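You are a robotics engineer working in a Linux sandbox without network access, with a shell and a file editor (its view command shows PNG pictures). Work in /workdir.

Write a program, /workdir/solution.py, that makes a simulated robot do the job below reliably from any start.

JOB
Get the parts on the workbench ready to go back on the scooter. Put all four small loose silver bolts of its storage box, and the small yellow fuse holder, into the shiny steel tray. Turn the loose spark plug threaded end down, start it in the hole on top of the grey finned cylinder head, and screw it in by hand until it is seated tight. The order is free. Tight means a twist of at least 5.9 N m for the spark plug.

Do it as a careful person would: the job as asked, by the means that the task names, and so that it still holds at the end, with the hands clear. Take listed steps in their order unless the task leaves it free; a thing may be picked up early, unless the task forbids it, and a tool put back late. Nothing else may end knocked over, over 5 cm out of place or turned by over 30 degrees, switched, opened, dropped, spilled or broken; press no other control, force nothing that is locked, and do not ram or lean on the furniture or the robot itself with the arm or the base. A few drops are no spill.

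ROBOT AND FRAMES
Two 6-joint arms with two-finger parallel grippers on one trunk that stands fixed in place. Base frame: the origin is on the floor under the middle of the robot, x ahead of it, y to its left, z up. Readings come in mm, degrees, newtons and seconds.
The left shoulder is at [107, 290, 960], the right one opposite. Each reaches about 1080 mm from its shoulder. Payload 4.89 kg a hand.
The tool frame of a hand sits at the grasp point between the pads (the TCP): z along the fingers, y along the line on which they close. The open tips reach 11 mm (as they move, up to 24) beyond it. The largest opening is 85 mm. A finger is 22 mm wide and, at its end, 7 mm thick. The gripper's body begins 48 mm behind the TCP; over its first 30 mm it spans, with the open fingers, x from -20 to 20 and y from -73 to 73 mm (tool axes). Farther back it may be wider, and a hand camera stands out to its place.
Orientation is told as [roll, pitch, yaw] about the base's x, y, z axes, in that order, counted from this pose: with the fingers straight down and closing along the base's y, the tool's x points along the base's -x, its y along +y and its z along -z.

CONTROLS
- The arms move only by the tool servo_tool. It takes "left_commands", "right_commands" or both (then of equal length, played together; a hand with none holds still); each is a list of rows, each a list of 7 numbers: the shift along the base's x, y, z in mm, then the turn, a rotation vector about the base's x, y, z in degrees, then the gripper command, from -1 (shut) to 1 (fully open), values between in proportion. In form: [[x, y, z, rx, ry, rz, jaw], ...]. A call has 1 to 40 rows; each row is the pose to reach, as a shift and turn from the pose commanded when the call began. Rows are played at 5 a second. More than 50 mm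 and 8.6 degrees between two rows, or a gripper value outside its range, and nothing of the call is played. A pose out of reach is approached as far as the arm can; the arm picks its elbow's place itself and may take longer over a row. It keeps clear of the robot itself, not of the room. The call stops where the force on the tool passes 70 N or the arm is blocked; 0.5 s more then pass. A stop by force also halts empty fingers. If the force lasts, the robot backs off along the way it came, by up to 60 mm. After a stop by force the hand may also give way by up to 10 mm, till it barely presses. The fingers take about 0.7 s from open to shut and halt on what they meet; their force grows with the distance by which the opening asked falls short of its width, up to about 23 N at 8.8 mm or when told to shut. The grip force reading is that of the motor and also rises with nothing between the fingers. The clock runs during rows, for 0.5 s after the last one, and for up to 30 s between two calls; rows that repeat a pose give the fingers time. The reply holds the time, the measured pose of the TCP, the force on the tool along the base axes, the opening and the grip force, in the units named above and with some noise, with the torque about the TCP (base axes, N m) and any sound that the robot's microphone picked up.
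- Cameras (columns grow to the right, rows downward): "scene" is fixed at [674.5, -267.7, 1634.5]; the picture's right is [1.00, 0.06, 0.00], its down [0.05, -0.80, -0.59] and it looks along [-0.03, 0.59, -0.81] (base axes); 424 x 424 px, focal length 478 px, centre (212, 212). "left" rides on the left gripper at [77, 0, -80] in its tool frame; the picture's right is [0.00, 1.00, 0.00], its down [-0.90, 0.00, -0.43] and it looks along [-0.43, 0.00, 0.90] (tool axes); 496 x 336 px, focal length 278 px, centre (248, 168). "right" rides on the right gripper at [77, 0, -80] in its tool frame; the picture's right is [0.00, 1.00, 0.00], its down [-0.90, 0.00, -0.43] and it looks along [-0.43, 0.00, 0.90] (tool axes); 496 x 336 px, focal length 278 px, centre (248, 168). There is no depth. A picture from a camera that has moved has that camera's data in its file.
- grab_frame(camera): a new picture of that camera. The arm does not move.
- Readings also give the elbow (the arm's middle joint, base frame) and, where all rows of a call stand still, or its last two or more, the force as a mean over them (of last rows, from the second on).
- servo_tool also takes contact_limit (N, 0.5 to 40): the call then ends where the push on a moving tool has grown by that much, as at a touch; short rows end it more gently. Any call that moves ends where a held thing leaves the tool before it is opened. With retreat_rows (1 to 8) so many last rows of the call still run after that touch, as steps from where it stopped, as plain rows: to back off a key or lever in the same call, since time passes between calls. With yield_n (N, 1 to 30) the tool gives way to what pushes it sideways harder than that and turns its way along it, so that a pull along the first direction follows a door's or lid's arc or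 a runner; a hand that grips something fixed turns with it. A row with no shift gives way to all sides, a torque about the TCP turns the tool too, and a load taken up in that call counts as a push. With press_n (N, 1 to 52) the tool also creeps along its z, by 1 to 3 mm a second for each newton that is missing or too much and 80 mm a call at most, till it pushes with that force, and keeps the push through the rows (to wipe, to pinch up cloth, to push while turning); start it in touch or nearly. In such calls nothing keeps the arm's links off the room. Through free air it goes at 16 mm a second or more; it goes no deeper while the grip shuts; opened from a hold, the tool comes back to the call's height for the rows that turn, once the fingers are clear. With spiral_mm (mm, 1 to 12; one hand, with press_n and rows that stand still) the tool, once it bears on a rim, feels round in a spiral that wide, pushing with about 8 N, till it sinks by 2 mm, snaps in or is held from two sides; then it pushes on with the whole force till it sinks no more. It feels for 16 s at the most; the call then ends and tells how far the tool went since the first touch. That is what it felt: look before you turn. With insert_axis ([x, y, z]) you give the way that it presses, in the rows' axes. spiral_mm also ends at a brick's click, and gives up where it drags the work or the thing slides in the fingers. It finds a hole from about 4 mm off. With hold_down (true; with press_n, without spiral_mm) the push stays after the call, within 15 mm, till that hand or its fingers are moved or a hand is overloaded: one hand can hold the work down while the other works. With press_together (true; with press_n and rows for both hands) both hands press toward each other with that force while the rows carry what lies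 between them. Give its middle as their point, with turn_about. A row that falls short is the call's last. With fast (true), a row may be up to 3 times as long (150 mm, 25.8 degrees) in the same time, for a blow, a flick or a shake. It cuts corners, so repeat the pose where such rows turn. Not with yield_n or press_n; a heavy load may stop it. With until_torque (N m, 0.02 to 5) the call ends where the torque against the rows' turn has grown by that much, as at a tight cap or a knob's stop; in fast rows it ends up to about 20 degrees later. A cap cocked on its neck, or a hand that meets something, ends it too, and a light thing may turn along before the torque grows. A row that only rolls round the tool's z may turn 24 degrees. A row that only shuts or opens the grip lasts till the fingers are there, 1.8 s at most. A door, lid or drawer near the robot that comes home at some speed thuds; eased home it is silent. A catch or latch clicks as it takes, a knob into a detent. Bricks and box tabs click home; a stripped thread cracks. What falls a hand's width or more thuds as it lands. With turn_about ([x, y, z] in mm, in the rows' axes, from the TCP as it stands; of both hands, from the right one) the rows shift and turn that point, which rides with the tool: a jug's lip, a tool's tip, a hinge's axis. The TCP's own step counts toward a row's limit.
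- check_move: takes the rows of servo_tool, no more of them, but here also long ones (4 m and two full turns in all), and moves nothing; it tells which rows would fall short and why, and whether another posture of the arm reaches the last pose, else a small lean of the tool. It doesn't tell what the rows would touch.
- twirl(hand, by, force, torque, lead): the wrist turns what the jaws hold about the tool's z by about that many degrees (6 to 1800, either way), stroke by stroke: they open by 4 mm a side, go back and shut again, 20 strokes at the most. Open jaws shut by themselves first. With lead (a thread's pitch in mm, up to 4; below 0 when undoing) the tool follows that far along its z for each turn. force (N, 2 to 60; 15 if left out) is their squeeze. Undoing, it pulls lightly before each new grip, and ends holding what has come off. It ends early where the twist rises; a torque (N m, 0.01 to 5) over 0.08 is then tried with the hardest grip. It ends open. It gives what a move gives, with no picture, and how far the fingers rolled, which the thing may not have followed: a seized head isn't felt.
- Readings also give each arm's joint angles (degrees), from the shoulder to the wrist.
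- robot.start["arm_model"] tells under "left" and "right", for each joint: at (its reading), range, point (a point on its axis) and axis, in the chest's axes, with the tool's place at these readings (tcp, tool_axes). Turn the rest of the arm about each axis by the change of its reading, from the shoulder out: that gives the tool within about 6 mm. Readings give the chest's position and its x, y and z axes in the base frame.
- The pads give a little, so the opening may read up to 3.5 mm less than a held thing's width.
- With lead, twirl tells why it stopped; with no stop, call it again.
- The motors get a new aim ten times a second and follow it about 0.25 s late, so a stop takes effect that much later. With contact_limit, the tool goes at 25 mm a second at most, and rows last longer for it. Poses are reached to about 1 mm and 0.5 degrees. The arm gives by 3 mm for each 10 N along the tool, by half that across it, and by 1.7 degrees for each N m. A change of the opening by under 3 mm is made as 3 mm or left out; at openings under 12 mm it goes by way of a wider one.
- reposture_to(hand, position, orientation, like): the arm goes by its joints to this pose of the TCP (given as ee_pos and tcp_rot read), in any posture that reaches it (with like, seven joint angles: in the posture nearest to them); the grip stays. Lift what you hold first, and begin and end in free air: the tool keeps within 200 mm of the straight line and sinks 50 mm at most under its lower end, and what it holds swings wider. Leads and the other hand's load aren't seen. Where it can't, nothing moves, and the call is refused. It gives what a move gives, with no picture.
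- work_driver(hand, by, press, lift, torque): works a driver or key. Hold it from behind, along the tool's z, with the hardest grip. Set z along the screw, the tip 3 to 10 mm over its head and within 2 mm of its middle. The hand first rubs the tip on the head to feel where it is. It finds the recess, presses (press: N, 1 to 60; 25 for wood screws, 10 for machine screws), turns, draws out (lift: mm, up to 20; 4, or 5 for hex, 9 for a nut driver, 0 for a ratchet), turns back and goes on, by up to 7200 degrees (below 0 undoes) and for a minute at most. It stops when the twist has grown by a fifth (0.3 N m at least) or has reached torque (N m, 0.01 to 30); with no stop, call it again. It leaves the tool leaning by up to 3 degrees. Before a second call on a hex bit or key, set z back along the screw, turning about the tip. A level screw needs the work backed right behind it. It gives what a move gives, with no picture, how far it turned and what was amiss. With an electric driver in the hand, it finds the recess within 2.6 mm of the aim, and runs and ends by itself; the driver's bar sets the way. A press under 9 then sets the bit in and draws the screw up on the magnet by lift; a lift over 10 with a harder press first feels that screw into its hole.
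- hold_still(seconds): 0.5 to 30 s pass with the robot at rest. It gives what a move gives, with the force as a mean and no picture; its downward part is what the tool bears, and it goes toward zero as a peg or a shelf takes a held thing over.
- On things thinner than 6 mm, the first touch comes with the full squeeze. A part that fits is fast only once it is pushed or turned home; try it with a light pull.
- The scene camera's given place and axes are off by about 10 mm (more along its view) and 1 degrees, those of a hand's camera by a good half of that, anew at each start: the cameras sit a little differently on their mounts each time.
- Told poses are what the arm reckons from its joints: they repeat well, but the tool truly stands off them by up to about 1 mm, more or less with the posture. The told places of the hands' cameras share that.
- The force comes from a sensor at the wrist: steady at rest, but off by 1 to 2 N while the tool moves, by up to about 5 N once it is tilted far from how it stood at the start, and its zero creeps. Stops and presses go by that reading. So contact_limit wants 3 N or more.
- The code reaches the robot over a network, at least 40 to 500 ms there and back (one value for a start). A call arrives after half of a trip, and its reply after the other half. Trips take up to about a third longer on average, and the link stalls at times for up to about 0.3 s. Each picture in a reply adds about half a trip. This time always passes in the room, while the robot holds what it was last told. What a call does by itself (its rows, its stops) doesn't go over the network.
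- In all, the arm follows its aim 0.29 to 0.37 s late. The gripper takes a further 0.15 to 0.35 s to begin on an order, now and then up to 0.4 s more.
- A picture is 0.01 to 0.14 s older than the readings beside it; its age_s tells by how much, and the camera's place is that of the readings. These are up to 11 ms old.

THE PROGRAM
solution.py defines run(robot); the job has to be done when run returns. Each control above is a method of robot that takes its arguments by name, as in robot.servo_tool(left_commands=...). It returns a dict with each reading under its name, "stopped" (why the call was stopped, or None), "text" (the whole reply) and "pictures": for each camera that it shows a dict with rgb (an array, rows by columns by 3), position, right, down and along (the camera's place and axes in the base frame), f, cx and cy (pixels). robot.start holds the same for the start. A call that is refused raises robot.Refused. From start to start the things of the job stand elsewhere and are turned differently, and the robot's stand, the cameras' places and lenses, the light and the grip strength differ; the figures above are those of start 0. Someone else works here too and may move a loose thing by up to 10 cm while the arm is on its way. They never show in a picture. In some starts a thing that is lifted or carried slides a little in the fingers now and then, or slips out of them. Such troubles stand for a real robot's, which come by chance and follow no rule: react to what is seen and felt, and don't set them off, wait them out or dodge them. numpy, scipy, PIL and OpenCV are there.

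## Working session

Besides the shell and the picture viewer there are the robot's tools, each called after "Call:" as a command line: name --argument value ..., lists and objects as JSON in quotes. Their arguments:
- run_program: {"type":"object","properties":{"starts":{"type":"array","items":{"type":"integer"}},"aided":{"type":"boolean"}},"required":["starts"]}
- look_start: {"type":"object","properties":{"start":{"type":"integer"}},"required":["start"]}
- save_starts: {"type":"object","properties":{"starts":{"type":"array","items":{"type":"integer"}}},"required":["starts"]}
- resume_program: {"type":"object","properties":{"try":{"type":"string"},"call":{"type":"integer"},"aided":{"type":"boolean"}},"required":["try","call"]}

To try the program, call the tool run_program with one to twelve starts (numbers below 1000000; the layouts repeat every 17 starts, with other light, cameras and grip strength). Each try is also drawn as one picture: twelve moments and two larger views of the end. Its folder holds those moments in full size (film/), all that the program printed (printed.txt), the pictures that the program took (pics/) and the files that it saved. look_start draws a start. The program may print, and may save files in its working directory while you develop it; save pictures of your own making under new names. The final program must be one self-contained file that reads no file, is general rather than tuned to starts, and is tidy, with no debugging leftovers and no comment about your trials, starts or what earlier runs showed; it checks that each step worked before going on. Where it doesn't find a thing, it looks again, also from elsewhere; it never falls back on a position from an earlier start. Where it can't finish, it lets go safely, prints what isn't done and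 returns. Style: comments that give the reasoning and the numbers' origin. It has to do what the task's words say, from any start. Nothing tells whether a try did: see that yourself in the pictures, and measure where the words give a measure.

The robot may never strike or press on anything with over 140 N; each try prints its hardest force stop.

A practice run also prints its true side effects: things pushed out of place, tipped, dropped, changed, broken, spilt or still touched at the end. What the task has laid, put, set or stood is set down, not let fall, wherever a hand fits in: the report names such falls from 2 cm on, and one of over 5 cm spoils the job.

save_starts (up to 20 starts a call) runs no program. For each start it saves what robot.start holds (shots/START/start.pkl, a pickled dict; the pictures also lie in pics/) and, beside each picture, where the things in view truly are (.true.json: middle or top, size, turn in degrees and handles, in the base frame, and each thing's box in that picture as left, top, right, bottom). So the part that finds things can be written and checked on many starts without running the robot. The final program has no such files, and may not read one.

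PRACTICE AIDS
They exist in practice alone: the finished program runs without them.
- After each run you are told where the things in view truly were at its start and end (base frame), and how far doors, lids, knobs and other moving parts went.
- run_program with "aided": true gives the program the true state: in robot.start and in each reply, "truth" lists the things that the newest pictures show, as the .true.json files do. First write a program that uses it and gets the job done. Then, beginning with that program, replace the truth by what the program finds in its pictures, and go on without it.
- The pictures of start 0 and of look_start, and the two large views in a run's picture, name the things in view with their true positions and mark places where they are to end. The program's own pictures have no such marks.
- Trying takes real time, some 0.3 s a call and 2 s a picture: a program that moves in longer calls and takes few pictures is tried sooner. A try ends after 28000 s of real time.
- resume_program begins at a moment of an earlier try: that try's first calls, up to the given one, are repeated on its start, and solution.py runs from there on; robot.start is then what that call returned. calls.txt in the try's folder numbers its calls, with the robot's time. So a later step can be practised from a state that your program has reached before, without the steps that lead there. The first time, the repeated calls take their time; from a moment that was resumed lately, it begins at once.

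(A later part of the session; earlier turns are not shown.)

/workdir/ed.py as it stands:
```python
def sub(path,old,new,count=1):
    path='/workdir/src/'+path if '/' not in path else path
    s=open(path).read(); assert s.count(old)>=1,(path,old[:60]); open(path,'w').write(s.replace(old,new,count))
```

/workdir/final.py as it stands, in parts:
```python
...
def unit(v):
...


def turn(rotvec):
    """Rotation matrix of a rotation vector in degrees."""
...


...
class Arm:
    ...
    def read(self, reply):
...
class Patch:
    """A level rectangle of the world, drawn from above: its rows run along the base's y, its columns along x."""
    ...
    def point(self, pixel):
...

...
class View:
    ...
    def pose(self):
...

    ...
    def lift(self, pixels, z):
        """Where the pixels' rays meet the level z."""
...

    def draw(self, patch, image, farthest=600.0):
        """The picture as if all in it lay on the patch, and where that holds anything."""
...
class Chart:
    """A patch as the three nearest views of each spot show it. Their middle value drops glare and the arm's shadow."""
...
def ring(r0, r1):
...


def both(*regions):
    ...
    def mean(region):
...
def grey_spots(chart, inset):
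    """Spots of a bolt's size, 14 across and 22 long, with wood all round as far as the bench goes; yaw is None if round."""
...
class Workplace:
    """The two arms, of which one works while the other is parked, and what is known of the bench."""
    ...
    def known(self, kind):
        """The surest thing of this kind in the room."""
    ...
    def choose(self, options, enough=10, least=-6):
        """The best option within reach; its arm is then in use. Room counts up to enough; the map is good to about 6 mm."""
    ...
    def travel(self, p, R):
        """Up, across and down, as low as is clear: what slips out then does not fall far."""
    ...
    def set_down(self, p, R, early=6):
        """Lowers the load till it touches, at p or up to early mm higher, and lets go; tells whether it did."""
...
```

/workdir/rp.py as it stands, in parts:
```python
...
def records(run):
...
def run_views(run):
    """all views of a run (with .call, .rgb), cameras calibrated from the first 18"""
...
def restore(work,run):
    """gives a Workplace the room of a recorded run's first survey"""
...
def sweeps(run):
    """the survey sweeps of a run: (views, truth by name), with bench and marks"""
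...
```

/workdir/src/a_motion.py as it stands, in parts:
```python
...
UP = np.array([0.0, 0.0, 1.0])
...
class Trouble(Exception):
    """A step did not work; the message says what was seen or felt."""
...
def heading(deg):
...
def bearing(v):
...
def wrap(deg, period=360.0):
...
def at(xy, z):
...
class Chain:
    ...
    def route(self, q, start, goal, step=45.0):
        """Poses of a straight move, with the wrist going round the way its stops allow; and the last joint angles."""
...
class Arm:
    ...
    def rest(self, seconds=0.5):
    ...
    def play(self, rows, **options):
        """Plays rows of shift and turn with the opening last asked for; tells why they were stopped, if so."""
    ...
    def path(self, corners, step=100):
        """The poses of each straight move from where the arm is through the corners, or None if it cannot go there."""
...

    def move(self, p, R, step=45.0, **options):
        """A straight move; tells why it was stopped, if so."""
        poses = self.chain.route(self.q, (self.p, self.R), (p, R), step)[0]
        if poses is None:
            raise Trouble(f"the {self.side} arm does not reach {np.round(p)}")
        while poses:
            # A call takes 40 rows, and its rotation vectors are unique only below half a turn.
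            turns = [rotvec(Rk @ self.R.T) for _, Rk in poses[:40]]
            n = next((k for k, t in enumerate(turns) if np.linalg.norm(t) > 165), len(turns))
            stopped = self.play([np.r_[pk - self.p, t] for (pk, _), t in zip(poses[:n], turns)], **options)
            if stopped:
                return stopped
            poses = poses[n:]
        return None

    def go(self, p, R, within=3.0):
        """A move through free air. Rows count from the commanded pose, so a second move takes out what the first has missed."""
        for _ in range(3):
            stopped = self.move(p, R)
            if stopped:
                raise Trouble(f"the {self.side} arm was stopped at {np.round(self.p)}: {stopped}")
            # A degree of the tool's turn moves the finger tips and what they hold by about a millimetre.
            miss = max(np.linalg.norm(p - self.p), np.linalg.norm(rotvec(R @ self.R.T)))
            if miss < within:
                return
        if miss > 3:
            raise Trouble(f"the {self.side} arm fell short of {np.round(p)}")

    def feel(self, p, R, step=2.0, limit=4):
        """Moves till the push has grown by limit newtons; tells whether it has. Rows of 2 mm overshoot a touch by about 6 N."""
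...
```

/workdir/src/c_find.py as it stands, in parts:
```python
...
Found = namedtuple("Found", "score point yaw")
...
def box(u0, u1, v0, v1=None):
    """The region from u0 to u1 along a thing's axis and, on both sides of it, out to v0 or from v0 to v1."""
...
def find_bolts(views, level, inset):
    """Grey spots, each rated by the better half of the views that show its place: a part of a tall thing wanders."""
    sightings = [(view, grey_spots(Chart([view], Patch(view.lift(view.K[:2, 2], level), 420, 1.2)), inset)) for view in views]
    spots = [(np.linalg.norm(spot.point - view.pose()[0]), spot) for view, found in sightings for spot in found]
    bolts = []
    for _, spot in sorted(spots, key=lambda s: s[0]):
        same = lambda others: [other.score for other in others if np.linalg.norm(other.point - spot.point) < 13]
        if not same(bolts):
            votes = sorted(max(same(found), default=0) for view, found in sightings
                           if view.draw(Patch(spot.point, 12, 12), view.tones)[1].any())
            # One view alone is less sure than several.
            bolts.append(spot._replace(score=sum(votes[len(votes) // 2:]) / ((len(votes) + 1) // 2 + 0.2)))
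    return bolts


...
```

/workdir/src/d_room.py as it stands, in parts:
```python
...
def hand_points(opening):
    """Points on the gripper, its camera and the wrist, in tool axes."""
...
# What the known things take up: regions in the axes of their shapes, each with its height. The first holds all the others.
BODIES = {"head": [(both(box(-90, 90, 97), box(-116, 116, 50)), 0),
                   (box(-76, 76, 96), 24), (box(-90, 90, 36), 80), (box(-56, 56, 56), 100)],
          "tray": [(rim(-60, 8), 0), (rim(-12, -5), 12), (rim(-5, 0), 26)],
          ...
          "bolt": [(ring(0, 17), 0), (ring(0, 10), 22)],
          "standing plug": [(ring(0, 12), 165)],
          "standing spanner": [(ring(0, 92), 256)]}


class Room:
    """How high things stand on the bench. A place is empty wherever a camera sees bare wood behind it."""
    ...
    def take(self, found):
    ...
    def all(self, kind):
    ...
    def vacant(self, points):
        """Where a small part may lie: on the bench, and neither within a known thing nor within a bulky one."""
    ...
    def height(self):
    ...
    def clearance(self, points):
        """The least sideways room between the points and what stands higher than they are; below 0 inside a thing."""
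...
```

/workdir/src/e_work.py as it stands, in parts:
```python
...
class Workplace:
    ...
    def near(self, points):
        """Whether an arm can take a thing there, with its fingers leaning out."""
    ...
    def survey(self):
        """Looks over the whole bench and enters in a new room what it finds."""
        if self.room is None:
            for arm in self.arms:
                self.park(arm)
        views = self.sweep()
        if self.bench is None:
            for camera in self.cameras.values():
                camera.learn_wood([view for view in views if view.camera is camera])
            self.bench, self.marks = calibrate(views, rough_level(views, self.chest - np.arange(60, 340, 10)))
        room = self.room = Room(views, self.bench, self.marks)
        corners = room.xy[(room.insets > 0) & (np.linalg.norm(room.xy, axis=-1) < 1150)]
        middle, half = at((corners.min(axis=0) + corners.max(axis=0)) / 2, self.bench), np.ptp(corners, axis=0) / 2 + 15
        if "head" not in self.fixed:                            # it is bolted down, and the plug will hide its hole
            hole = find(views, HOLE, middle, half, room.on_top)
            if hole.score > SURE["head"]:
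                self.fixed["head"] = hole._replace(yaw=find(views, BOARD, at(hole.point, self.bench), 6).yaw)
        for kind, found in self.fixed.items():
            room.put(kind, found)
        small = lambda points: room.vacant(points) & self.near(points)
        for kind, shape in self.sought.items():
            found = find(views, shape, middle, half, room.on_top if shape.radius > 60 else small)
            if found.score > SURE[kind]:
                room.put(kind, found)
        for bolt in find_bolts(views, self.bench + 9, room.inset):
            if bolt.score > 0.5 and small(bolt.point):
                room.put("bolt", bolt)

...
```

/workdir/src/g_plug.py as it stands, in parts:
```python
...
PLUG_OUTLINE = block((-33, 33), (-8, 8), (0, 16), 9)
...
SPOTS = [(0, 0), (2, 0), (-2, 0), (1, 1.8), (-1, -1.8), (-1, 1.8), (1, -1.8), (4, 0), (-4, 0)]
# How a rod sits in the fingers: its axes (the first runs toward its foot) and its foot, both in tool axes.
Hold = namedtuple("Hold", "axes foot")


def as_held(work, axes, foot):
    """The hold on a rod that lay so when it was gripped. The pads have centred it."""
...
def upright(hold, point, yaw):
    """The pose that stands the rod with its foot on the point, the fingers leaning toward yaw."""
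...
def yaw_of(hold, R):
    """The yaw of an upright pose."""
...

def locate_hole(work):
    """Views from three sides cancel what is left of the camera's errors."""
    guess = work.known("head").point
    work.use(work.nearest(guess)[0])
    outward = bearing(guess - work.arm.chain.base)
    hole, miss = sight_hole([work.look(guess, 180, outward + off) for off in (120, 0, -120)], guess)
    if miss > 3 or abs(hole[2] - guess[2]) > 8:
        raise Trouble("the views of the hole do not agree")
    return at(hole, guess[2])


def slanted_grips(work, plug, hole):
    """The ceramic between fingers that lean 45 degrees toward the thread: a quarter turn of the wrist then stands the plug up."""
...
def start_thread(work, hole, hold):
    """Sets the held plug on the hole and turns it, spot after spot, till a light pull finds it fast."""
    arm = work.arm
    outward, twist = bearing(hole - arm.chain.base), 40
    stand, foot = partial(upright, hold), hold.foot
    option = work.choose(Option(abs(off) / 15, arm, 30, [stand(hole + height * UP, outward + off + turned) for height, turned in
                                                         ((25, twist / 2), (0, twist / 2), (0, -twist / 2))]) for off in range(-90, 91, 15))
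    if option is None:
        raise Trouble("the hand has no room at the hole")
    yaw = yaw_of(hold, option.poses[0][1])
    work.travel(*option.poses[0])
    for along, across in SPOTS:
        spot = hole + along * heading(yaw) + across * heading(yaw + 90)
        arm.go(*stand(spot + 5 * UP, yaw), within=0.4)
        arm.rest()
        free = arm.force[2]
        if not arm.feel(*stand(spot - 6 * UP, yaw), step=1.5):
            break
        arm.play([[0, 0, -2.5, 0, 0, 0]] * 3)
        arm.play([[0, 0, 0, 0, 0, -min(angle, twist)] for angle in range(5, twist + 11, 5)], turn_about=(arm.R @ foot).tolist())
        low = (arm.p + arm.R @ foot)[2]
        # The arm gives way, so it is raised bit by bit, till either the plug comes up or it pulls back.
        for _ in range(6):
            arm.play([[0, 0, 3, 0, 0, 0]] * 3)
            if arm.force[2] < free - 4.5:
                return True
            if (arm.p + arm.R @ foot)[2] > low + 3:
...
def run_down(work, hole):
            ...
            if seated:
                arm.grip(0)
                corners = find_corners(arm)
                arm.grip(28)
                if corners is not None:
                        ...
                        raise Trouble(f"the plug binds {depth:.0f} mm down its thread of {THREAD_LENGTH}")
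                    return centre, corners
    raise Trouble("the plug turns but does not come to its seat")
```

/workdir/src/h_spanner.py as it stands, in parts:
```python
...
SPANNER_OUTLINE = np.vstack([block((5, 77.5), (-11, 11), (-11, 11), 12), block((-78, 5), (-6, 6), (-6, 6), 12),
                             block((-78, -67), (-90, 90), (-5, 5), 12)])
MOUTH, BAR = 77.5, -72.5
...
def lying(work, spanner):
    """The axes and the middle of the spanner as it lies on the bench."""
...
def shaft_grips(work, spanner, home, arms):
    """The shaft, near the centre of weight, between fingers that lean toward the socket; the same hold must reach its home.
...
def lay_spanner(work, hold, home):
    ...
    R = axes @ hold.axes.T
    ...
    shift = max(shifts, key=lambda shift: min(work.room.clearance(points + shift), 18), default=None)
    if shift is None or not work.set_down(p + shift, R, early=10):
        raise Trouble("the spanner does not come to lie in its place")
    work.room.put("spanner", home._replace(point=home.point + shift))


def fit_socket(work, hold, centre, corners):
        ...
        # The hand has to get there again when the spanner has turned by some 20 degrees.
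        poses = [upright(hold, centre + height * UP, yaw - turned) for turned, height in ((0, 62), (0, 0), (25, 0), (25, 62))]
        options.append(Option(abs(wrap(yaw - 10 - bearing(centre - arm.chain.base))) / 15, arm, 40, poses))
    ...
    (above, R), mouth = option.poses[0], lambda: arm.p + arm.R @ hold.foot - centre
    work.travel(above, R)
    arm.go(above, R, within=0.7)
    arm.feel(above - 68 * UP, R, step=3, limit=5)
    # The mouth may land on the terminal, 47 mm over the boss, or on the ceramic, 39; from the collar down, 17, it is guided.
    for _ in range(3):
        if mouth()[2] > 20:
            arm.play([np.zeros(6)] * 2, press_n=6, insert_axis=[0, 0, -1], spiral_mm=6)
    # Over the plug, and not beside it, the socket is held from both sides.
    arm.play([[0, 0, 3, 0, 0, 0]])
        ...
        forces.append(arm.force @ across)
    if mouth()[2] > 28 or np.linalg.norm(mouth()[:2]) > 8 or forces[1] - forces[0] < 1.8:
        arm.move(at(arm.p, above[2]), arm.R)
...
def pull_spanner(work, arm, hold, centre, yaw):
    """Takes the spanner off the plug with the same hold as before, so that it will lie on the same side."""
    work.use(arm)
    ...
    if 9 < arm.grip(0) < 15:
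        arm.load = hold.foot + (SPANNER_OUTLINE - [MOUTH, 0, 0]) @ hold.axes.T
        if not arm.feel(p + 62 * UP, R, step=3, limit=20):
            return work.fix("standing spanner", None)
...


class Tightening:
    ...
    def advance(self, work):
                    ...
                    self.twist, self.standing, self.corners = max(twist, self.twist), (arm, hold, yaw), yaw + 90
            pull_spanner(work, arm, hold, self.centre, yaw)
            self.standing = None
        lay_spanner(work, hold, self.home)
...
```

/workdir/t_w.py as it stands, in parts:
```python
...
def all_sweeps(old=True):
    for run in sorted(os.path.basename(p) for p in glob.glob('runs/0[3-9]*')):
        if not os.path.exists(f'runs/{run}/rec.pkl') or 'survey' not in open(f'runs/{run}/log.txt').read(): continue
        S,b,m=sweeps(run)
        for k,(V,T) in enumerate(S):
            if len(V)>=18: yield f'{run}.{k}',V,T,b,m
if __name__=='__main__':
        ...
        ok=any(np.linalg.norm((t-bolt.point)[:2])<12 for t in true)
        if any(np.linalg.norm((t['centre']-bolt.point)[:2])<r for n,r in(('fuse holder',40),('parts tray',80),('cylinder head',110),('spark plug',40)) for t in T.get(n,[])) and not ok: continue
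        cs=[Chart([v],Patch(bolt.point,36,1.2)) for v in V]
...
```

```bash
cd /workdir && cp -r src src_036 && python - <<'E'
from ed import sub
sub('a_motion.py','''    def move(self, p, R, step=45.0, **options):
        """A straight move; tells why it was stopped, if so."""
        poses = self.chain.route(self.q, (self.p, self.R), (p, R), step)[0]
        if poses is None:
            raise Trouble(f"the {self.side} arm does not reach {np.round(p)}")
        while poses:
''','''    def move(self, p, R, step=45.0, via=(), **options):
        """A move in straight lines; tells why it was stopped, if so."""
        legs = self.path([*via, (p, R)], step)
        if legs is None:
            raise Trouble(f"the {self.side} arm does not reach {np.round(p)}")
        poses = [pose for leg in legs for pose in leg]
        while poses:
''')
sub('a_motion.py','''    def go(self, p, R, within=3.0):
        """A move through free air. Rows count from the commanded pose, so a second move takes out what the first has missed."""
        for _ in range(3):
            stopped = self.move(p, R)
''','''    def go(self, p, R, within=3.0, via=()):
        """A move through free air. Rows count from the commanded pose, so a second move takes out what the first has missed."""
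        for corners in via, (), ():
            stopped = self.move(p, R, via=corners)
''')
sub('d_room.py','''          "standing plug": [(ring(0, 12), 165)],
''','''          "standing plug": [(ring(0, 12), 165)],
          "seated plug": [(ring(0, 12), 147)],
''')
sub('g_plug.py','''def locate_hole(work):''','''def rearing(work, hold, lying, yaw):
    """Poses that raise the held rod from a lying pose onto its foot, at about this yaw, each as low as is clear.

    The bench lets the fingers take a lying rod only some 6 mm deep. Upright, it can slide in them without coming out.
    """
    arm, (p, _), options = work.arm, lying, []
    points = np.vstack([hand_points(arm.width), arm.load])
    for off in 0, 30, -30, 60, -60, 90, -90:
        legs, poses, z = arm.path([lying, (p + 90 * UP, upright(hold, p, yaw + off)[1])], step=45), [], p[2]
        for _, R in legs[1] if legs else ():
            turned = points @ R.T
            z = max(z, work.bench + 4 - turned[:, 2].min())
            while work.room.clearance(at(p, z - 3) + turned) < min(4, 2 * len(poses)) and z < work.bench + 400:
                z += 5
            poses.append((at(p, z), R))
        if poses:
            # The hand rises ahead of a turn that needs much more height.
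            poses = [(at(p, max(q[2], later[2] - 15)), R) for (q, R), (later, _) in zip(poses, poses[1:] + poses[-1:])]
            options.append(Option(np.mean([q[2] for q, _ in poses]) + abs(off) / 3, arm, arm.width, poses))
    option = work.choose(options, enough=0)
    return option.poses if option else [lying]


def stand_up(work, hold, pose):
    """Carries the rod that has just been taken, upright, to the pose."""
    arm = work.arm
    *via, last = rearing(work, hold, (arm.p, arm.R), yaw_of(hold, pose[1]))
    arm.go(*last, via=via)
    arm.load = np.vstack([arm.load, arm.load + SLIDE * hold.axes[:, 0]])
    work.travel(*pose)


def locate_hole(work):''')
sub('g_plug.py','''Hold = namedtuple("Hold", "axes foot")
''','''Hold = namedtuple("Hold", "axes foot")
SLIDE = 18                              # room that is left for an upright rod to slide down in the fingers
''')
sub('g_plug.py','''((25, twist / 2), (0, twist / 2), (0, -twist / 2))]) for off''','''((SLIDE + 7, twist / 2), (0, twist / 2), (0, -twist / 2))]) for off''')
sub('g_plug.py','''    work.travel(*option.poses[0])
    for along, across in SPOTS:
        spot = hole + along * heading(yaw) + across * heading(yaw + 90)
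        arm.go(*stand(spot + 5 * UP, yaw), within=0.4)
        arm.rest()
        free = arm.force[2]
        if not arm.feel(*stand(spot - 6 * UP, yaw), step=1.5):
            break
''','''    stand_up(work, hold, option.poses[0])
    clear = SLIDE + 7
    for along, across in SPOTS:
        spot = hole + along * heading(yaw) + across * heading(yaw + 90)
        arm.go(*stand(spot + clear * UP, yaw), within=0.4)
        arm.rest()
        free = arm.force[2]
        if not arm.feel(*stand(spot - 6 * UP, yaw), step=1.5):
            break
        clear = (arm.p + arm.R @ foot - hole)[2] + 8            # the touch tells how far the plug has slid
''')
sub('g_plug.py','''                    return centre, corners
''','''                    work.fix("standing plug", None)
                    work.fix("seated plug", centre)
                    return centre, corners
''')
sub('h_spanner.py','''    if shift is None or not work.set_down(p + shift, R, early=10):
        raise Trouble("the spanner does not come to lie in its place")
''','''    if shift is None:
        raise Trouble("the arm does not reach the spanner's place")
    if arm.R[2] @ hold.axes[:, 0] < -0.5:                       # it is upright
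        *via, last = rearing(work, hold, (p + shift + 22 * UP, R), yaw_of(hold, arm.R))[::-1]
        work.travel(*(via or [last])[0])
        arm.go(*last, via=via[1:])
    if not work.set_down(p + shift, R, early=12):
        raise Trouble("the spanner does not come to lie in its place")
''')
sub('h_spanner.py','''((0, 62), (0, 0), (25, 0), (25, 62))]''','''((0, 52 + SLIDE), (0, 0), (25, 0), (25, 52 + SLIDE))]''')
sub('h_spanner.py','''    work.travel(above, R)
    arm.go(above, R, within=0.7)
    arm.feel(above - 68 * UP, R, step=3, limit=5)
    # The mouth may land on the terminal, 47 mm over the boss, or on the ceramic, 39; from the collar down, 17, it is guided.
    for _ in range(3):
        if mouth()[2] > 20:
            arm.play([np.zeros(6)] * 2, press_n=6, insert_axis=[0, 0, -1], spiral_mm=6)
''','''    stand_up(work, hold, (above, R))
    # The mouth may land on the terminal, 47 mm over the boss, or on the ceramic, 39 to 34, which it passes from 3 mm off.
    # From the collar down, 17, it is guided. The pads centre it, so it can be off only in the direction of their lean.
    for off in 0, 4, -4, 8, -8, 12, -12:
        spot = above + off * heading(yaw_of(hold, R))
        arm.go(spot, R, within=0.7, via=[(at(arm.p, above[2]), R)])
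        arm.feel(spot - (58 + SLIDE) * UP, R, step=3)
        if mouth()[2] < 32:
            break
''')
sub('h_spanner.py','''    if mouth()[2] > 28 or np.linalg.norm(mouth()[:2]) > 8 or forces[1] - forces[0] < 1.8:''','''    if mouth()[2] > 35 or forces[1] - forces[0] < 1.8:''')
sub('h_spanner.py','''        arm.load = hold.foot + (SPANNER_OUTLINE - [MOUTH, 0, 0]) @ hold.axes.T
        if not arm.feel(p + 62 * UP, R, step=3, limit=20):''','''        arm.load = np.vstack([hold.foot + (SPANNER_OUTLINE + [slid - MOUTH, 0, 0]) @ hold.axes.T for slid in (0, SLIDE)])
        if not arm.feel(p + (52 + SLIDE) * UP, R, step=3, limit=20):''')
sub('h_spanner.py','''    """Takes the spanner off the plug with the same hold as before, so that it will lie on the same side."""''','''    """Takes the spanner off the plug."""''')
sub('h_spanner.py','''            pull_spanner(work, arm, hold, self.centre, yaw)
''','''            # The same hold lays it on the same side. It is now taken 5 mm deeper, by which it will sink onto the bench.
            hold = hold._replace(foot=hold.foot - 5 * np.cross(hold.axes[:, 0], [0, 1, 0]))
            pull_spanner(work, arm, hold, self.centre, yaw)
''')
E
sed -i "s/'lay_plug_out','fit_socket'/'lay_plug_out','stand_up','fit_socket'/" devtail.txt
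cat > t_r.py <<'E'
from rp import *
from i_job import *
import sys,time
np.set_printoptions(precision=0,suppress=True,linewidth=220)
class Fake:
    class Refused(Exception): pass
    def __init__(s,run): s.start=records(run)[0][2]
    def check_move(s,**k): return {'text':'ok'}
for run in sys.argv[1:]:
    work=Workplace(Fake(run)); restore(work,run); work.use=lambda arm:setattr(work,'arm',arm)
    sp=work.known('spanner'); hole=work.known('head').point; work.fix('seated plug',hole); work.room.take(sp)
    o=work.choose(shaft_grips(work,sp,sp,work.arms)); arm=o.arm; p,R=o.poses[0]; p=p+2*R[:,2]
    arm.q=arm.chain.route(arm.q,(arm.p,arm.R),(p,R))[1]; arm.p,arm.R,arm.width=p,R,11.6
    axes,mid=lying(work,sp); arm.load=(mid+SPANNER_OUTLINE@axes.T-p)@R; work.origin=p,R
    hold=as_held(work,axes,mid+MOUTH*axes[:,0]); out=bearing(hole-arm.chain.base)
    for yaw in out-20,out+40:
        t=time.time(); P=rearing(work,hold,(p,R),yaw)
        print(run,arm.side,'%.0f %.0f'%(sp.yaw,yaw),'%.1fs'%(time.time()-t),'yaw %.0f'%wrap(yaw_of(hold,P[-1][1])),' '.join('%.0f/%.0f'%(q[2]-p[2],np.degrees(np.arcsin(np.clip(-(S@hold.axes)[2,0],-1,1)))) for q,S in P))
E
python t_r.py 036_start8 036_start9 036_start10 036_start11 036_start12 036_start14 036_start15 036_start16 035_start1 035_start2 035_start3 035_start4 035_start5 035_start7
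```

```text
Still running in the background as job /tmp/bash_jobs.1000/5e1cd0232ca4 (pid 7022).
```

```bash
cat /tmp/bash_jobs.1000/5e1cd0232ca4/stdout /tmp/bash_jobs.1000/5e1cd0232ca4/stderr; top -bn1 | head -12
```

```text
top - 03:49:46 up  6:52,  0 users,  load average: 1.17, 1.01, 0.70
Tasks: 83 total, 2 running, 81 sleep, 0 d-sleep, 0 stopped, 0 zombie
%Cpu(s): 50.0 us,  0.0 sy,  0.0 ni, 47.6 id,  2.4 wa,  0.0 hi,  0.0 si,  0.0 st 
MiB Mem :   3984.7 total,   2547.7 free,   1129.0 used,    539.4 buff/cache     
MiB Swap:      0.0 total,      0.0 free,      0.0 used.   2855.8 avail Mem 

  PID USER      PR  NI    VIRT    RES    SHR S  %CPU  %MEM     TIME+ COMMAND
 7028 agent     20   0 1348592 853148  61216 R  98.8  20.9  10:46.11 python3.13
    1 root      10 -10   66424  13644   9996 S   0.0   0.3   1:39.14 process_a+
    2 root      20   0       0      0      0 S   0.0   0.0   0:00.01 kthreadd
    3 root      20   0       0      0      0 S   0.0   0.0   0:00.00 pool_work+
    4 root       0 -20       0      0      0 I   0.0   0.0   0:00.00 kworker/R+
```

```bash
cat /tmp/bash_jobs.1000/5e1cd0232ca4/stdout /tmp/bash_jobs.1000/5e1cd0232ca4/stderr
```

```text
036_start8 left 90 -58 0.2s yaw -118 10/2 21/8 31/14 41/20 50/26 58/32 65/39 70/45 75/51 79/58 81/64 81/71 81/77 81/84 81/90
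036_start8 left 90 2 0.1s yaw 32 100/-4 100/-2 100/-1 100/2 100/4 100/8 100/11 100/15 100/19 100/23 100/28 100/33 100/38 100/43 100/49 100/54 100/60 100/66 100/72 100/78 100/84 100/90
036_start9 left 90 -43 0.2s yaw -133 8/0 17/5 26/10 35/16 43/21 51/26 58/32 64/37 69/43 74/49 77/55 80/60 81/66 81/72 81/78 81/84 81/90
036_start9 left 90 17 0.2s yaw 77 8/-4 11/-4 14/-3 17/-2 20/-1 22/1 24/3 26/5 27/7 28/9 28/12 30/15 35/19 39/22 44/26 49/30 54/34 58/39 62/43 66/48 70/53 72/58 75/63 76/68 77/74 77/79 77/84 77/90
036_start10 left 90 -54 0.2s yaw -114 11/2 22/9 33/15 43/22 53/29 61/35 68/42 73/49 77/56 80/63 81/69 81/76 81/83 81/90
036_start10 left 90 6 0.2s yaw 6 95/-3 95/-0 95/2 95/6 95/9 95/13 95/17 95/22 95/27 95/32 95/37 95/43 95/48 95/54 95/60 95/66 95/72 95/78 95/84 95/90
036_start11 left 90 -63 0.2s yaw -63 43/1 58/7 58/12 58/18 58/24 58/29 59/35 65/41 70/47 74/53 77/59 79/66 80/72 80/78 80/84 80/90
036_start11 left 90 -3 0.2s yaw -3 43/-2 58/0 58/3 58/7 58/10 58/14 58/19 58/23 58/28 58/33 60/39 64/44 69/49 72/55 75/61 77/66 78/72 78/78 78/84 78/90
036_start12 left 134 -34 0.1s yaw -64 12/3 24/10 36/17 46/24 56/32 64/39 71/46 76/53 79/61 81/68 81/75 81/83 81/90
036_start12 left 134 26 0.1s yaw 56 10/-3 14/-1 18/2 21/5 23/8 26/12 33/17 39/21 45/26 51/31 57/37 62/42 67/48 71/53 74/59 76/65 78/71 78/77 78/84 78/90
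036_start14 left 90 -40 0.2s yaw -100 11/3 24/10 35/17 46/25 55/32 63/39 70/46 75/54 79/61 80/68 80/75 80/83 80/90
036_start14 left 90 20 0.2s yaw 80 8/-4 11/-4 14/-3 16/-2 19/-1 21/0 23/2 25/4 27/6 27/8 28/11 28/14 32/17 37/20 41/24 46/28 50/32 55/36 59/40 63/44 67/49 70/54 73/59 75/64 77/69 77/74 77/79 77/85 77/90
036_start15 left 90 -37 0.1s yaw 53 9/-4 14/-3 18/-2 21/-1 24/1 26/4 28/7 28/10 28/13 32/17 38/21 43/25 48/30 54/35 59/40 63/45 67/50 71/55 74/61 76/67 77/72 77/78 77/84 77/90
036_start15 left 90 23 0.1s yaw 53 9/-4 14/-3 18/-2 21/-1 24/1 26/4 28/7 28/10 28/13 32/17 38/21 43/25 48/30 54/35 59/40 63/45 67/50 71/55 74/61 76/67 77/72 77/78 77/84 77/90
036_start16 left 90 -58 0.1s yaw -118 10/2 21/8 31/14 41/20 50/26 58/32 65/39 70/45 75/51 79/58 81/64 81/71 81/77 81/84 81/90
036_start16 left 90 2 0.1s yaw 62 9/-4 13/-4 16/-3 19/-1 22/0 25/2 27/4 28/7 29/10 29/13 31/17 36/20 41/24 47/28 52/33 56/37 61/42 65/47 69/52 72/57 74/62 76/68 77/73 77/79 77/84 77/90
035_start1 left 90 -47 0.1s yaw 43 10/-4 14/-3 18/-2 22/0 24/3 27/5 28/9 28/12 31/16 36/20 42/24 47/29 53/34 58/39 63/44 67/49 71/55 74/60 76/66 77/72 77/78 77/84 77/90
035_start1 left 90 13 0.1s yaw 43 10/-4 14/-3 18/-2 22/0 24/3 27/5 28/9 28/12 31/16 36/20 42/24 47/29 53/34 58/39 63/44 67/49 71/55 74/60 76/66 77/72 77/78 77/84 77/90
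035_start2 left 90 -53 0.1s yaw 37 10/-4 15/-3 19/-1 22/1 25/4 27/7 27/10 28/14 34/18 40/23 46/27 52/32 57/38 62/43 66/48 70/54 73/60 76/66 77/72 78/78 78/84 78/90
035_start2 left 90 7 0.1s yaw 37 10/-4 15/-3 19/-1 22/1 25/4 27/7 27/10 28/14 34/18 40/23 46/27 52/32 57/38 62/43 66/48 70/54 73/60 76/66 77/72 78/78 78/84 78/90
035_start3 left 90 -54 0.1s yaw -114 11/2 22/9 33/15 43/22 53/29 61/35 68/42 73/49 77/56 80/63 81/69 81/76 81/83 81/90
035_start3 left 90 6 0.1s yaw 6 110/-3 110/-0 110/2 110/6 110/9 110/13 110/17 110/22 110/27 110/32 110/37 110/43 110/48 110/54 110/60 110/66 110/72 110/78 110/84 110/90
035_start4 left 90 -53 0.2s yaw 37 10/-4 15/-3 19/-1 22/1 25/4 27/7 27/10 28/14 34/18 40/23 46/27 52/32 57/38 62/43 66/48 70/54 73/60 76/66 77/72 78/78 78/84 78/90
035_start4 left 90 7 0.2s yaw 37 10/-4 15/-3 19/-1 22/1 25/4 27/7 27/10 28/14 34/18 40/23 46/27 52/32 57/38 62/43 66/48 70/54 73/60 76/66 77/72 78/78 78/84 78/90
035_start5 left 90 -45 0.1s yaw 45 10/-4 14/-3 18/-2 22/0 24/3 27/5 28/8 28/12 30/16 36/20 42/24 47/29 53/34 58/39 63/44 67/49 71/55 74/60 76/66 77/72 77/78 77/84 77/90
035_start5 left 90 15 0.2s yaw 45 10/-4 14/-3 18/-2 22/0 24/3 27/5 28/8 28/12 30/16 36/20 42/24 47/29 53/34 58/39 63/44 67/49 71/55 74/60 76/66 77/72 77/78 77/84 77/90
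035_start7 left 90 -52 0.1s yaw 38 10/-4 14/-3 18/-1 22/1 24/3 26/6 27/9 27/13 32/17 37/21 43/25 48/30 54/34 59/39 63/45 68/50 71/55 74/61 76/67 77/72 78/78 78/84 78/90
035_start7 left 90 8 0.2s yaw 38 10/-4 14/-3 18/-1 22/1 24/3 26/6 27/9 27/13 32/17 37/21 43/25 48/30 54/34 59/39 63/45 68/50 71/55 74/61 76/67 77/72 78/78 78/84 78/90
```

```bash
cd /workdir && python - <<'E'
import re
p='/workdir/src/g_plug.py'; s=open(p).read()
a=s.index('def rearing('); b=s.index('def stand_up(')
s=s[:a]+'''def rearing(work, hold, lying, yaw):
    """Poses that raise the held rod from a lying pose onto its foot and turn it to about this yaw, each as low as is clear.

    The bench lets the fingers take a lying rod only some 6 mm deep. Upright, it can slide in them without coming out.
    """
    arm, (p, R), options = work.arm, lying, []
    points, axis = np.vstack([hand_points(arm.width), arm.load]), R @ hold.axes[:, 0]
    pitch = unit(np.cross(UP, axis)) * np.degrees(np.arccos(-axis[2]))
    for off, delay, long_way in product((0, 40, -40, 80, -80), (12, 6, 0), (False, True)):
        spin = wrap(yaw + off - yaw_of(hold, turn(pitch) @ R))
        spin -= np.copysign(360, spin) * long_way
        turns = [np.clip((k - delay) * 7.5 / abs(spin), 0, 1) * spin for k in range(1, max(13, delay + int(abs(spin) / 7.5) + 2))]
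        poses, z, cost = [], p[2], abs(off) + abs(spin) / 10 - delay
        for k, turned in enumerate(turns):
            Rk = turn(turned * UP) @ turn(pitch * min((k + 1) / 12, 1)) @ R
            z = max(z, work.bench + 4 - (points @ Rk[2]).min())
            while work.room.clearance(at(p, z - 3) + points @ Rk.T) < min(2 * k - 4, 4) and z < work.bench + 400:
                z += 5
            poses.append((at(p, z), Rk))
            cost += (z - p[2]) * np.linalg.norm(Rk[:2] @ hold.axes[:, 0]) / 2     # how far it may fall while it is aslant
        # The hand rises ahead of a turn that needs much more height.
        poses = [(at(p, max(q[2], later[2] - 15)), Rk) for (q, Rk), (later, _) in zip(poses, poses[1:] + poses[-1:])]
        options.append(Option(cost, arm, arm.width, [lying] + poses))
    option = work.choose(options, enough=-np.inf, least=-np.inf)
    return option.poses if option else [lying]


'''+s[b:]
open(p,'w').write(s)
E
cat > mkrooms.py <<'E'
from rp import *
from i_job import *
import sys,os
class Fake:
    class Refused(Exception): pass
    def __init__(s,start): s.start=start
    def check_move(s,**k): return {'text':'ok'}
def load(run):
    start,room,bench,fixed=pickle.load(open(f'/workdir/rooms/{run}.pkl','rb'))
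    work=Workplace(Fake(start)); work.room,work.bench,work.fixed=room,bench,fixed; work.use=lambda arm:setattr(work,'arm',arm); return work
if __name__=='__main__':
    os.makedirs('rooms',exist_ok=True)
    for run in sys.argv[1:]:
        start=records(run)[0][2]; start={k:v for k,v in start.items() if k!='pictures'}
        work=Workplace(Fake(start)); restore(work,run); work.room.ways=None
        pickle.dump((start,work.room,work.bench,work.fixed),open(f'rooms/{run}.pkl','wb')); print(run,flush=True)
E
(python mkrooms.py 036_start8 036_start9 036_start10 036_start11 036_start12 036_start14 036_start15 036_start16 > /dev/null 2>&1 &
python mkrooms.py 035_start1 035_start2 035_start3 035_start4 035_start5 035_start7 034_start6 034_start13; wait); ls rooms
```

```text
035_start1
035_start2
035_start3
035_start4
035_start5
035_start7
034_start6
034_start13
034_start13.pkl
034_start6.pkl
035_start1.pkl
035_start2.pkl
035_start3.pkl
035_start4.pkl
035_start5.pkl
035_start7.pkl
036_start10.pkl
036_start11.pkl
036_start12.pkl
036_start14.pkl
036_start15.pkl
036_start16.pkl
036_start8.pkl
036_start9.pkl
```

```bash
cd /workdir && sed -i 's/option = work.choose(options, enough=-np.inf, least=-np.inf)/option = work.choose(options, enough=0)/' src/g_plug.py && cat > t_r.py <<'E'
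from mkrooms import *
import time
np.set_printoptions(precision=0,suppress=True,linewidth=220)
def show(tag,work,hold,p,R,yaw):
    t=time.time(); P=rearing(work,hold,(p,R),yaw)
    print(tag,work.arm.side,'want %.0f'%yaw,'%.1fs'%(time.time()-t),'got %.0f'%wrap(yaw_of(hold,P[-1][1])),len(P),' '.join('%.0f'%(q[2]-p[2]) for q,S in P[1:16]),'..%.0f'%(P[-1][0][2]-p[2]),flush=True)
def put(work,arm,p,R,w,load):
    arm.q=arm.chain.route(arm.q,(arm.p,arm.R),(p,R))[1]; arm.p,arm.R,arm.width=p,R,w; arm.load=(load-p)@R; work.origin=p,R
for f in sorted(glob.glob('rooms/*.pkl')):
    run=f[6:-4]; work=load(run); hole=work.known('head').point
    plug=work.known('plug'); work.room.take(plug); o=work.choose(slanted_grips(work,plug,hole),least=2)
    if o:
        axes=turn(plug.yaw*UP); put(work,o.arm,*o.poses[0],10.4,at(plug.point,work.bench)+PLUG_OUTLINE@axes.T)
        show(run+' plug %.0f'%plug.yaw,work,as_held(work,axes,at(plug.point,work.bench+8)+33*axes[:,0]),*o.poses[0],bearing(hole-o.arm.chain.base)+20)
    work=load(run); sp=work.known('spanner'); work.fix('seated plug',hole); work.room.take(sp)
    o=work.choose(shaft_grips(work,sp,sp,work.arms)); arm=o.arm; p,R=o.poses[0]; p=p+2*R[:,2]
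    axes,mid=lying(work,sp); put(work,arm,p,R,11.6,mid+SPANNER_OUTLINE@axes.T)
    hold=as_held(work,axes,mid+MOUTH*axes[:,0]); out=bearing(hole-arm.chain.base)
    for yaw in out-20,out+40: show(run+' spanner %.0f'%sp.yaw,work,hold,p,R,yaw)
E
python t_r.py
```

```text
034_start13 plug 1 right want 40 0.2s got 40 32 11 18 24 30 34 38 40 42 42 42 42 42 42 42 47 ..47
034_start13 spanner 90 left want -55 0.3s got -55 13 12 26 38 49 58 66 73 77 80 80 80 80 ..80
034_start13 spanner 90 left want 5 0.3s got 5 14 12 26 38 49 58 66 73 77 80 80 80 80 80 ..80
034_start6 plug 1 right want 65 0.3s got 65 29 11 18 24 30 34 38 40 42 42 42 42 42 42 42 47 ..47
034_start6 spanner 90 left want -43 0.3s got -43 13 12 26 38 49 58 66 73 77 80 80 80 80 ..80
034_start6 spanner 90 left want 17 0.3s got 17 16 12 26 38 49 58 66 73 77 80 95 95 95 95 95 95 ..95
035_start1 plug 1 left want -7 0.4s got -7 36 11 18 24 30 34 38 40 42 42 42 42 42 42 42 42 ..42
035_start1 spanner 90 left want -47 0.3s got -47 13 12 26 38 49 58 66 73 77 80 80 80 80 ..80
035_start1 spanner 90 left want 13 0.2s got 13 15 12 26 38 49 58 66 73 77 80 80 80 80 80 80 ..80
035_start2 plug 3 right want 49 0.4s got 49 31 11 18 24 30 34 38 40 42 42 42 42 42 42 42 42 ..47
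035_start2 spanner 90 left want -53 0.2s got -53 13 12 26 38 49 58 66 73 77 80 80 80 80 ..80
035_start2 spanner 90 left want 7 0.2s got 7 14 12 26 38 49 58 66 73 77 80 80 80 80 80 ..80
035_start3 plug 1 right want 45 0.4s got 45 32 11 18 24 30 34 38 40 42 42 42 42 42 42 42 42 ..47
035_start3 spanner 90 left want -54 0.4s got -54 13 12 26 38 49 58 66 73 77 80 80 80 80 ..80
035_start3 spanner 90 left want 6 0.3s got 6 14 12 26 38 49 58 66 73 77 80 80 80 80 80 ..80
035_start4 plug 2 right want 49 0.4s got 49 31 11 18 24 30 34 38 40 42 42 42 42 42 42 42 47 ..47
035_start4 spanner 90 left want -53 0.4s got -53 18 12 26 38 49 58 66 73 77 80 80 80 80 80 80 80 ..80
035_start4 spanner 90 left want 7 0.4s got 7 26 12 26 38 49 58 66 73 77 80 80 80 80 80 80 80 ..80
035_start5 plug 1 left want -5 0.3s got -5 31 11 18 24 30 34 38 40 42 42 42 42 42 42 42 42 ..42
035_start5 spanner 90 left want -45 0.3s got -45 13 12 26 38 49 58 66 73 77 80 80 80 80 ..80
035_start5 spanner 90 left want 15 0.4s got 15 16 12 26 38 49 58 66 73 77 80 80 135 150 150 150 150 ..150
035_start7 plug 1 left want -12 0.2s got -12 36 11 18 24 30 34 38 40 42 42 42 42 42 42 42 52 ..87
035_start7 spanner 90 left want -52 0.2s got -52 13 12 26 38 49 58 66 73 77 80 80 80 80 ..80
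035_start7 spanner 90 left want 8 0.2s got 8 15 12 26 38 49 58 66 73 110 135 155 170 180 180 180 ..180
036_start10 spanner 90 left want -54 0.2s got -54 13 12 26 38 49 58 66 73 77 80 80 80 80 ..80
036_start10 spanner 90 left want 6 0.2s got 6 14 12 26 38 49 58 66 73 77 80 80 80 80 80 ..80
036_start11 plug 1 right want 46 0.2s got 46 31 11 18 24 30 34 38 40 42 42 42 42 42 42 42 42 ..47
036_start11 spanner 90 left want -63 0.2s got -63 17 12 26 38 49 58 66 73 77 80 80 80 80 80 80 80 ..80
036_start11 spanner 90 left want -3 0.2s got -3 25 12 26 38 49 58 66 73 77 80 80 80 80 80 80 80 ..80
036_start12 plug 47 left want 6 0.2s got 6 32 11 18 24 30 34 38 40 42 42 42 42 42 42 42 42 ..42
036_start12 spanner 134 left want -34 0.2s got -74 13 12 26 38 49 58 66 73 77 80 80 80 80 ..80
036_start12 spanner 134 left want 26 0.2s got 26 13 12 26 38 49 58 66 73 77 80 80 80 80 ..80
036_start14 plug 1 left want 0 0.2s got 0 37 11 18 24 30 34 38 40 42 42 42 42 42 42 42 42 ..42
036_start14 spanner 90 left want -40 0.2s got -40 13 12 26 38 49 58 66 73 77 80 80 80 80 ..80
036_start14 spanner 90 left want 20 0.2s got 20 16 12 26 38 49 58 66 73 77 80 80 80 80 80 80 80 ..80
036_start15 plug 1 right want 65 0.2s got 65 23 11 18 24 30 34 38 40 42 42 42 42 47 47 47 47 ..47
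036_start15 spanner 90 left want -37 0.2s got -37 13 12 26 38 49 58 66 73 77 80 80 80 80 ..80
036_start15 spanner 90 left want 23 0.2s got 23 17 12 26 38 49 58 66 73 77 80 80 80 80 80 80 80 ..80
036_start16 spanner 90 left want -58 0.2s got -58 18 12 26 49 64 64 66 73 77 80 80 80 80 80 80 80 ..80
036_start16 spanner 90 left want 2 0.2s got 2 26 12 26 49 64 64 66 73 77 80 80 80 80 80 80 80 ..80
036_start8 plug -1 right want 48 0.2s got 48 31 11 18 24 30 34 38 40 42 42 42 42 42 42 42 42 ..47
036_start8 spanner 90 left want -58 0.3s got -98 13 12 26 38 49 58 66 73 77 80 80 80 80 ..80
036_start8 spanner 90 left want 2 0.4s got 2 14 97 97 97 97 97 97 97 97 97 97 97 97 97 ..97
036_start9 plug 1 right want 65 0.2s got 65 29 11 18 24 30 34 38 40 42 42 42 42 42 42 42 47 ..47
036_start9 spanner 90 left want -43 0.3s got -43 13 12 26 38 49 58 66 73 77 80 80 80 80 ..80
036_start9 spanner 90 left want 17 0.3s got 17 16 12 26 38 49 58 66 73 77 80 95 95 95 95 95 95 ..95
```

```bash
cd /workdir && python - <<'E'
from ed import sub
sub('g_plug.py','''        turns = [np.clip((k - delay) * 7.5 / abs(spin), 0, 1) * spin for k in range(1, max(13, delay + int(abs(spin) / 7.5) + 2))]
        poses, z, cost = [], p[2], abs(off) + abs(spin) / 10 - delay
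        for k, turned in enumerate(turns):
            Rk = turn(turned * UP) @ turn(pitch * min((k + 1) / 12, 1)) @ R
''','''        poses, z, cost = [], p[2], abs(off) + abs(spin) / 10 - delay
        # Twelve rows raise it; the turn about the upright, 7.5 degrees a row, begins after so many of them.
        for k in range(1, max(12, delay + int(abs(spin) / 7.5) + 1) + 1):
            Rk = turn(np.sign(spin) * np.clip((k - delay) * 7.5, 0, abs(spin)) * UP) @ turn(pitch * min(k / 12, 1)) @ R
''')
sub('g_plug.py','min(2 * k - 4, 4)','min(2 * k - 6, 4)')
sub('d_room.py','''BODIES = {"head": [(both(box(-90, 90, 97), box(-116, 116, 50)), 0),
                   (box(-76''','''BODIES = {"head": [(box(-90, 90, 97), 0), (box(-76''')
E
git -C /workdir status >/dev/null 2>&1 || true; grep -n "BODIES = " -A2 src/d_room.py
cat > mksight.py <<'E'
from t_w import *
import sys
part=int(sys.argv[1]); out=[]
runs=sorted(os.path.basename(p) for p in glob.glob('runs/03[2-6]*'))[part::2]
for run in runs:
    if not os.path.exists(f'runs/{run}/rec.pkl') or 'survey' not in open(f'runs/{run}/log.txt').read(): continue
    S,b,m=sweeps(run)
    for k,(V,T) in enumerate(S):
        if len(V)<18 or k>1 or 'cylinder head' not in T: continue
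        room=Room(V,b,m); h=T['cylinder head'][0]; room.put('head',Found(1,at(h['centre'],b),h['yaw']+90))
        sight=[grey_spots(Chart([v],Patch(v.lift(v.K[:2,2],b+9),420,1.2)),room.inset) for v in V]
        rows=[]
        for i,found in enumerate(sight):
            for s in found:
                if not room.vacant(s.point): continue
                vis=[j for j,v in enumerate(V) if v.draw(Patch(s.point,12,12),v.tones)[1].any()]
                rows.append((i,s,np.linalg.norm(s.point-V[i].pose()[0]),vis))
        out.append((f'{run}.{k}',T,sight,rows,[v.pose()[0] for v in V])); print(run,k,flush=True)
pickle.dump(out,open(f'sight{part}.pkl','wb'))
E
(python mksight.py 0 >s0.out 2>&1 & python mksight.py 1 > s1.out 2>&1; wait); tail -2 s0.out s1.out
```

```text
27:BODIES = {"head": [(box(-90, 90, 97), 0), (box(-76, 76, 96), 24), (box(-90, 90, 36), 80), (box(-56, 56, 56), 100)],
28-          "tray": [(rim(-60, 8), 0), (rim(-12, -5), 12), (rim(-5, 0), 26)],
29-          "spanner": [(both(box(-86, 86, 19), box(-86, -59, 98)), 0), (both(box(-78, 78, 11), box(-78, -67, 90)), 24)],tail: option used in invalid context -- 2
```

```bash
cd /workdir && tail -n2 s0.out; tail -n2 s1.out; cat > t_s.py <<'E'
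from i_job import *
import pickle,sys
D=pickle.load(open('sight0.pkl','rb'))+pickle.load(open('sight1.pkl','rb'))
def vote(sight,rows,radius):
    bolts=[]
    for i,spot,dist,vis in sorted(rows,key=lambda r:r[2]):
        if any(np.linalg.norm(b.point-spot.point)<13 for b in bolts): continue
        votes=sorted(max([o.score for o in sight[j] if np.linalg.norm(o.point-spot.point)<radius],default=0) for j in vis)
        bolts.append(spot._replace(score=sum(votes[len(votes)//2:])/((len(votes)+1)//2+0.2)))
    return bolts
for radius in 13,9,7:
    TS,FS,miss=[],[],0
    for name,T,sight,rows,pos in D:
        true=[np.array(t['centre']) for t in T.get('box bolt',[]) if not any(np.linalg.norm((t['centre']-np.array(y['centre']))[:2])<70 for y in T.get('parts tray',[]))]; h=np.array(T['cylinder head'][0]['centre']); hit=0
        for b in vote(sight,rows,radius):
            ok=any(np.linalg.norm((t-b.point)[:2])<12 for t in true)
            if ok: TS.append(b.score); hit+=1; continue
            if any(np.linalg.norm((t['centre']-b.point)[:2])<r for n,r in(('fuse holder',40),('parts tray',80),('spark plug',40)) for t in T.get(n,[])): continue
            if b.score>0.5 and min(np.linalg.norm(b.point[:2]-[60,y]) for y in(420,-420))<1030: FS.append(f"{name[:3]}_{name[9:]}{tuple(int(x) for x in (b.point-h)[:2])}{b.score:.2f}")
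        miss+=len(true)-hit
    print(radius,len(TS),'miss',miss,np.round(sorted(TS)[:8],2),len(FS),' '.join(FS))
E
PYTHONPATH=src python t_s.py
```

```text
036_start9 0
036_start9 1
036_start15 1
036_start8 0Traceback (most recent call last):
  File "/workdir/t_s.py", line 1, in <module>
    from i_job import *
  File "/workdir/src/i_job.py", line 1, in <module>
    from h_spanner import *
  File "/workdir/src/h_spanner.py", line 1, in <module>
    from g_plug import *
  File "/workdir/src/g_plug.py", line 1, in <module>
    from f_parts import *
  File "/workdir/src/f_parts.py", line 1, in <module>
    from e_work import *
  File "/workdir/src/e_work.py", line 1, in <module>
    from d_room import *
  File "/workdir/src/d_room.py", line 1, in <module>
    from c_find import *
  File "/workdir/src/c_find.py", line 1, in <module>
    from b_views import *
  File "/workdir/src/b_views.py", line 1, in <module>
    from a_motion import *
  File "/workdir/src/a_motion.py", line 2, in <module>
    import cv2
ModuleNotFoundError: No module named 'cv2'
```

```bash
cd /workdir && sed -i '1i import sys; sys.path.insert(0,"/workdir/src")' t_s.py && python t_s.py
```

```text
13 109 miss 0 [0.83 0.83 0.91 0.91 0.91 0.91 0.91 0.91] 27 033_8.0(95, 27)0.58 034_6.0(91, 16)0.58 035_2.0(94, -17)0.62 035_2.0(95, 40)0.91 035_2.0(168, -801)0.79 035_4.0(174, -803)0.83 035_7.0(96, 0)0.71 036_14.0(96, 30)0.71 036_14.0(96, 6)0.71 036_16.1(95, -24)0.58 036_16.1(104, -8)0.87 036_9.0(257, -107)0.62 033_1.0(94, 0)0.62 034_13.0(101, 5)0.62 035_1.0(96, -4)0.62 035_3.0(100, 35)0.69 035_3.0(101, 0)0.62 035_5.1(96, 22)0.58 035_5.1(96, -35)0.94 035_5.1(109, 23)0.60 036_10.0(101, 36)0.68 036_10.0(100, 1)0.62 036_10.1(104, -2)0.62 036_15.0(98, 23)0.58 036_15.0(117, -1012)0.83 036_15.1(95, 32)0.71 036_15.1(118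, -1011)0.83
9 109 miss 0 [0.83 0.83 0.91 0.91 0.91 0.91 0.91 0.91] 5 035_2.0(168, -801)0.79 035_4.0(174, -803)0.83 036_16.1(104, -8)0.64 036_15.0(117, -1012)0.83 036_15.1(118, -1011)0.83
7 109 miss 0 [0.62 0.83 0.83 0.91 0.91 0.91 0.91 0.91] 5 035_2.0(168, -801)0.79 035_4.0(174, -803)0.83 036_16.1(104, -8)0.64 036_15.0(117, -1012)0.83 036_15.1(118, -1011)0.83
```

```bash
cd /workdir && python - <<'E'
from ed import sub
sub('c_find.py','''        same = lambda others: [other.score for other in others if np.linalg.norm(other.point - spot.point) < 13]
        if not same(bolts):
            votes = sorted(max(same(found), default=0) for view, found in sightings''','''        near = lambda others, mm: [other.score for other in others if np.linalg.norm(other.point - spot.point) < mm]
        if not near(bolts, 13):
            votes = sorted(max(near(found, 9), default=0) for view, found in sightings''')
sub('e_work.py','bolt.score > 0.5 and small','bolt.score > 0.7 and small')
E
python - <<'E'
from rp import *
from i_job import *
from PIL import Image
rows=[]
for run,off in (('035_start2',(168,-801)),('036_start15',(117,-1012))):
    V,b,m,T=run_views(run); p=at(np.array(T['cylinder head'][0]['centre'])[:2]+off,b+9)
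    print(run,p,[(n,t['centre']) for n,L in T.items() for t in L if np.linalg.norm(np.subtract(t['centre'],p))<200])
    ims=[]
    for v in V:
        im,ok=v.draw(Patch(p,90,0.6),v.rgb)
        if ok[140:160,140:160].all(): ims.append((im*ok[...,None])[::-1])
    print(len(ims)); ims=ims[:2]+ims[2:][-2:]; rows.append(np.hstack(ims+[ims[0]*0]*(4-len(ims))))
Image.fromarray(np.clip(np.vstack(rows),0,255).astype(np.uint8)).save('v/tips.png')
E
```

```text
035_start2 [ 918.   -831.    807.77] [('carburettor cleaner can', [1030.0, -700.0, 895.0]), ('scouring pad', [900.0, -700.0, 810.0])]
1
036_start15 [ 817. -792.  809.] [('cross screwdriver', [880.0, -640.0, 815.0]), ('wire brush', [810.0, -640.0, 820.0]), ('pliers', [942.0, -642.0, 808.0])]
26
```

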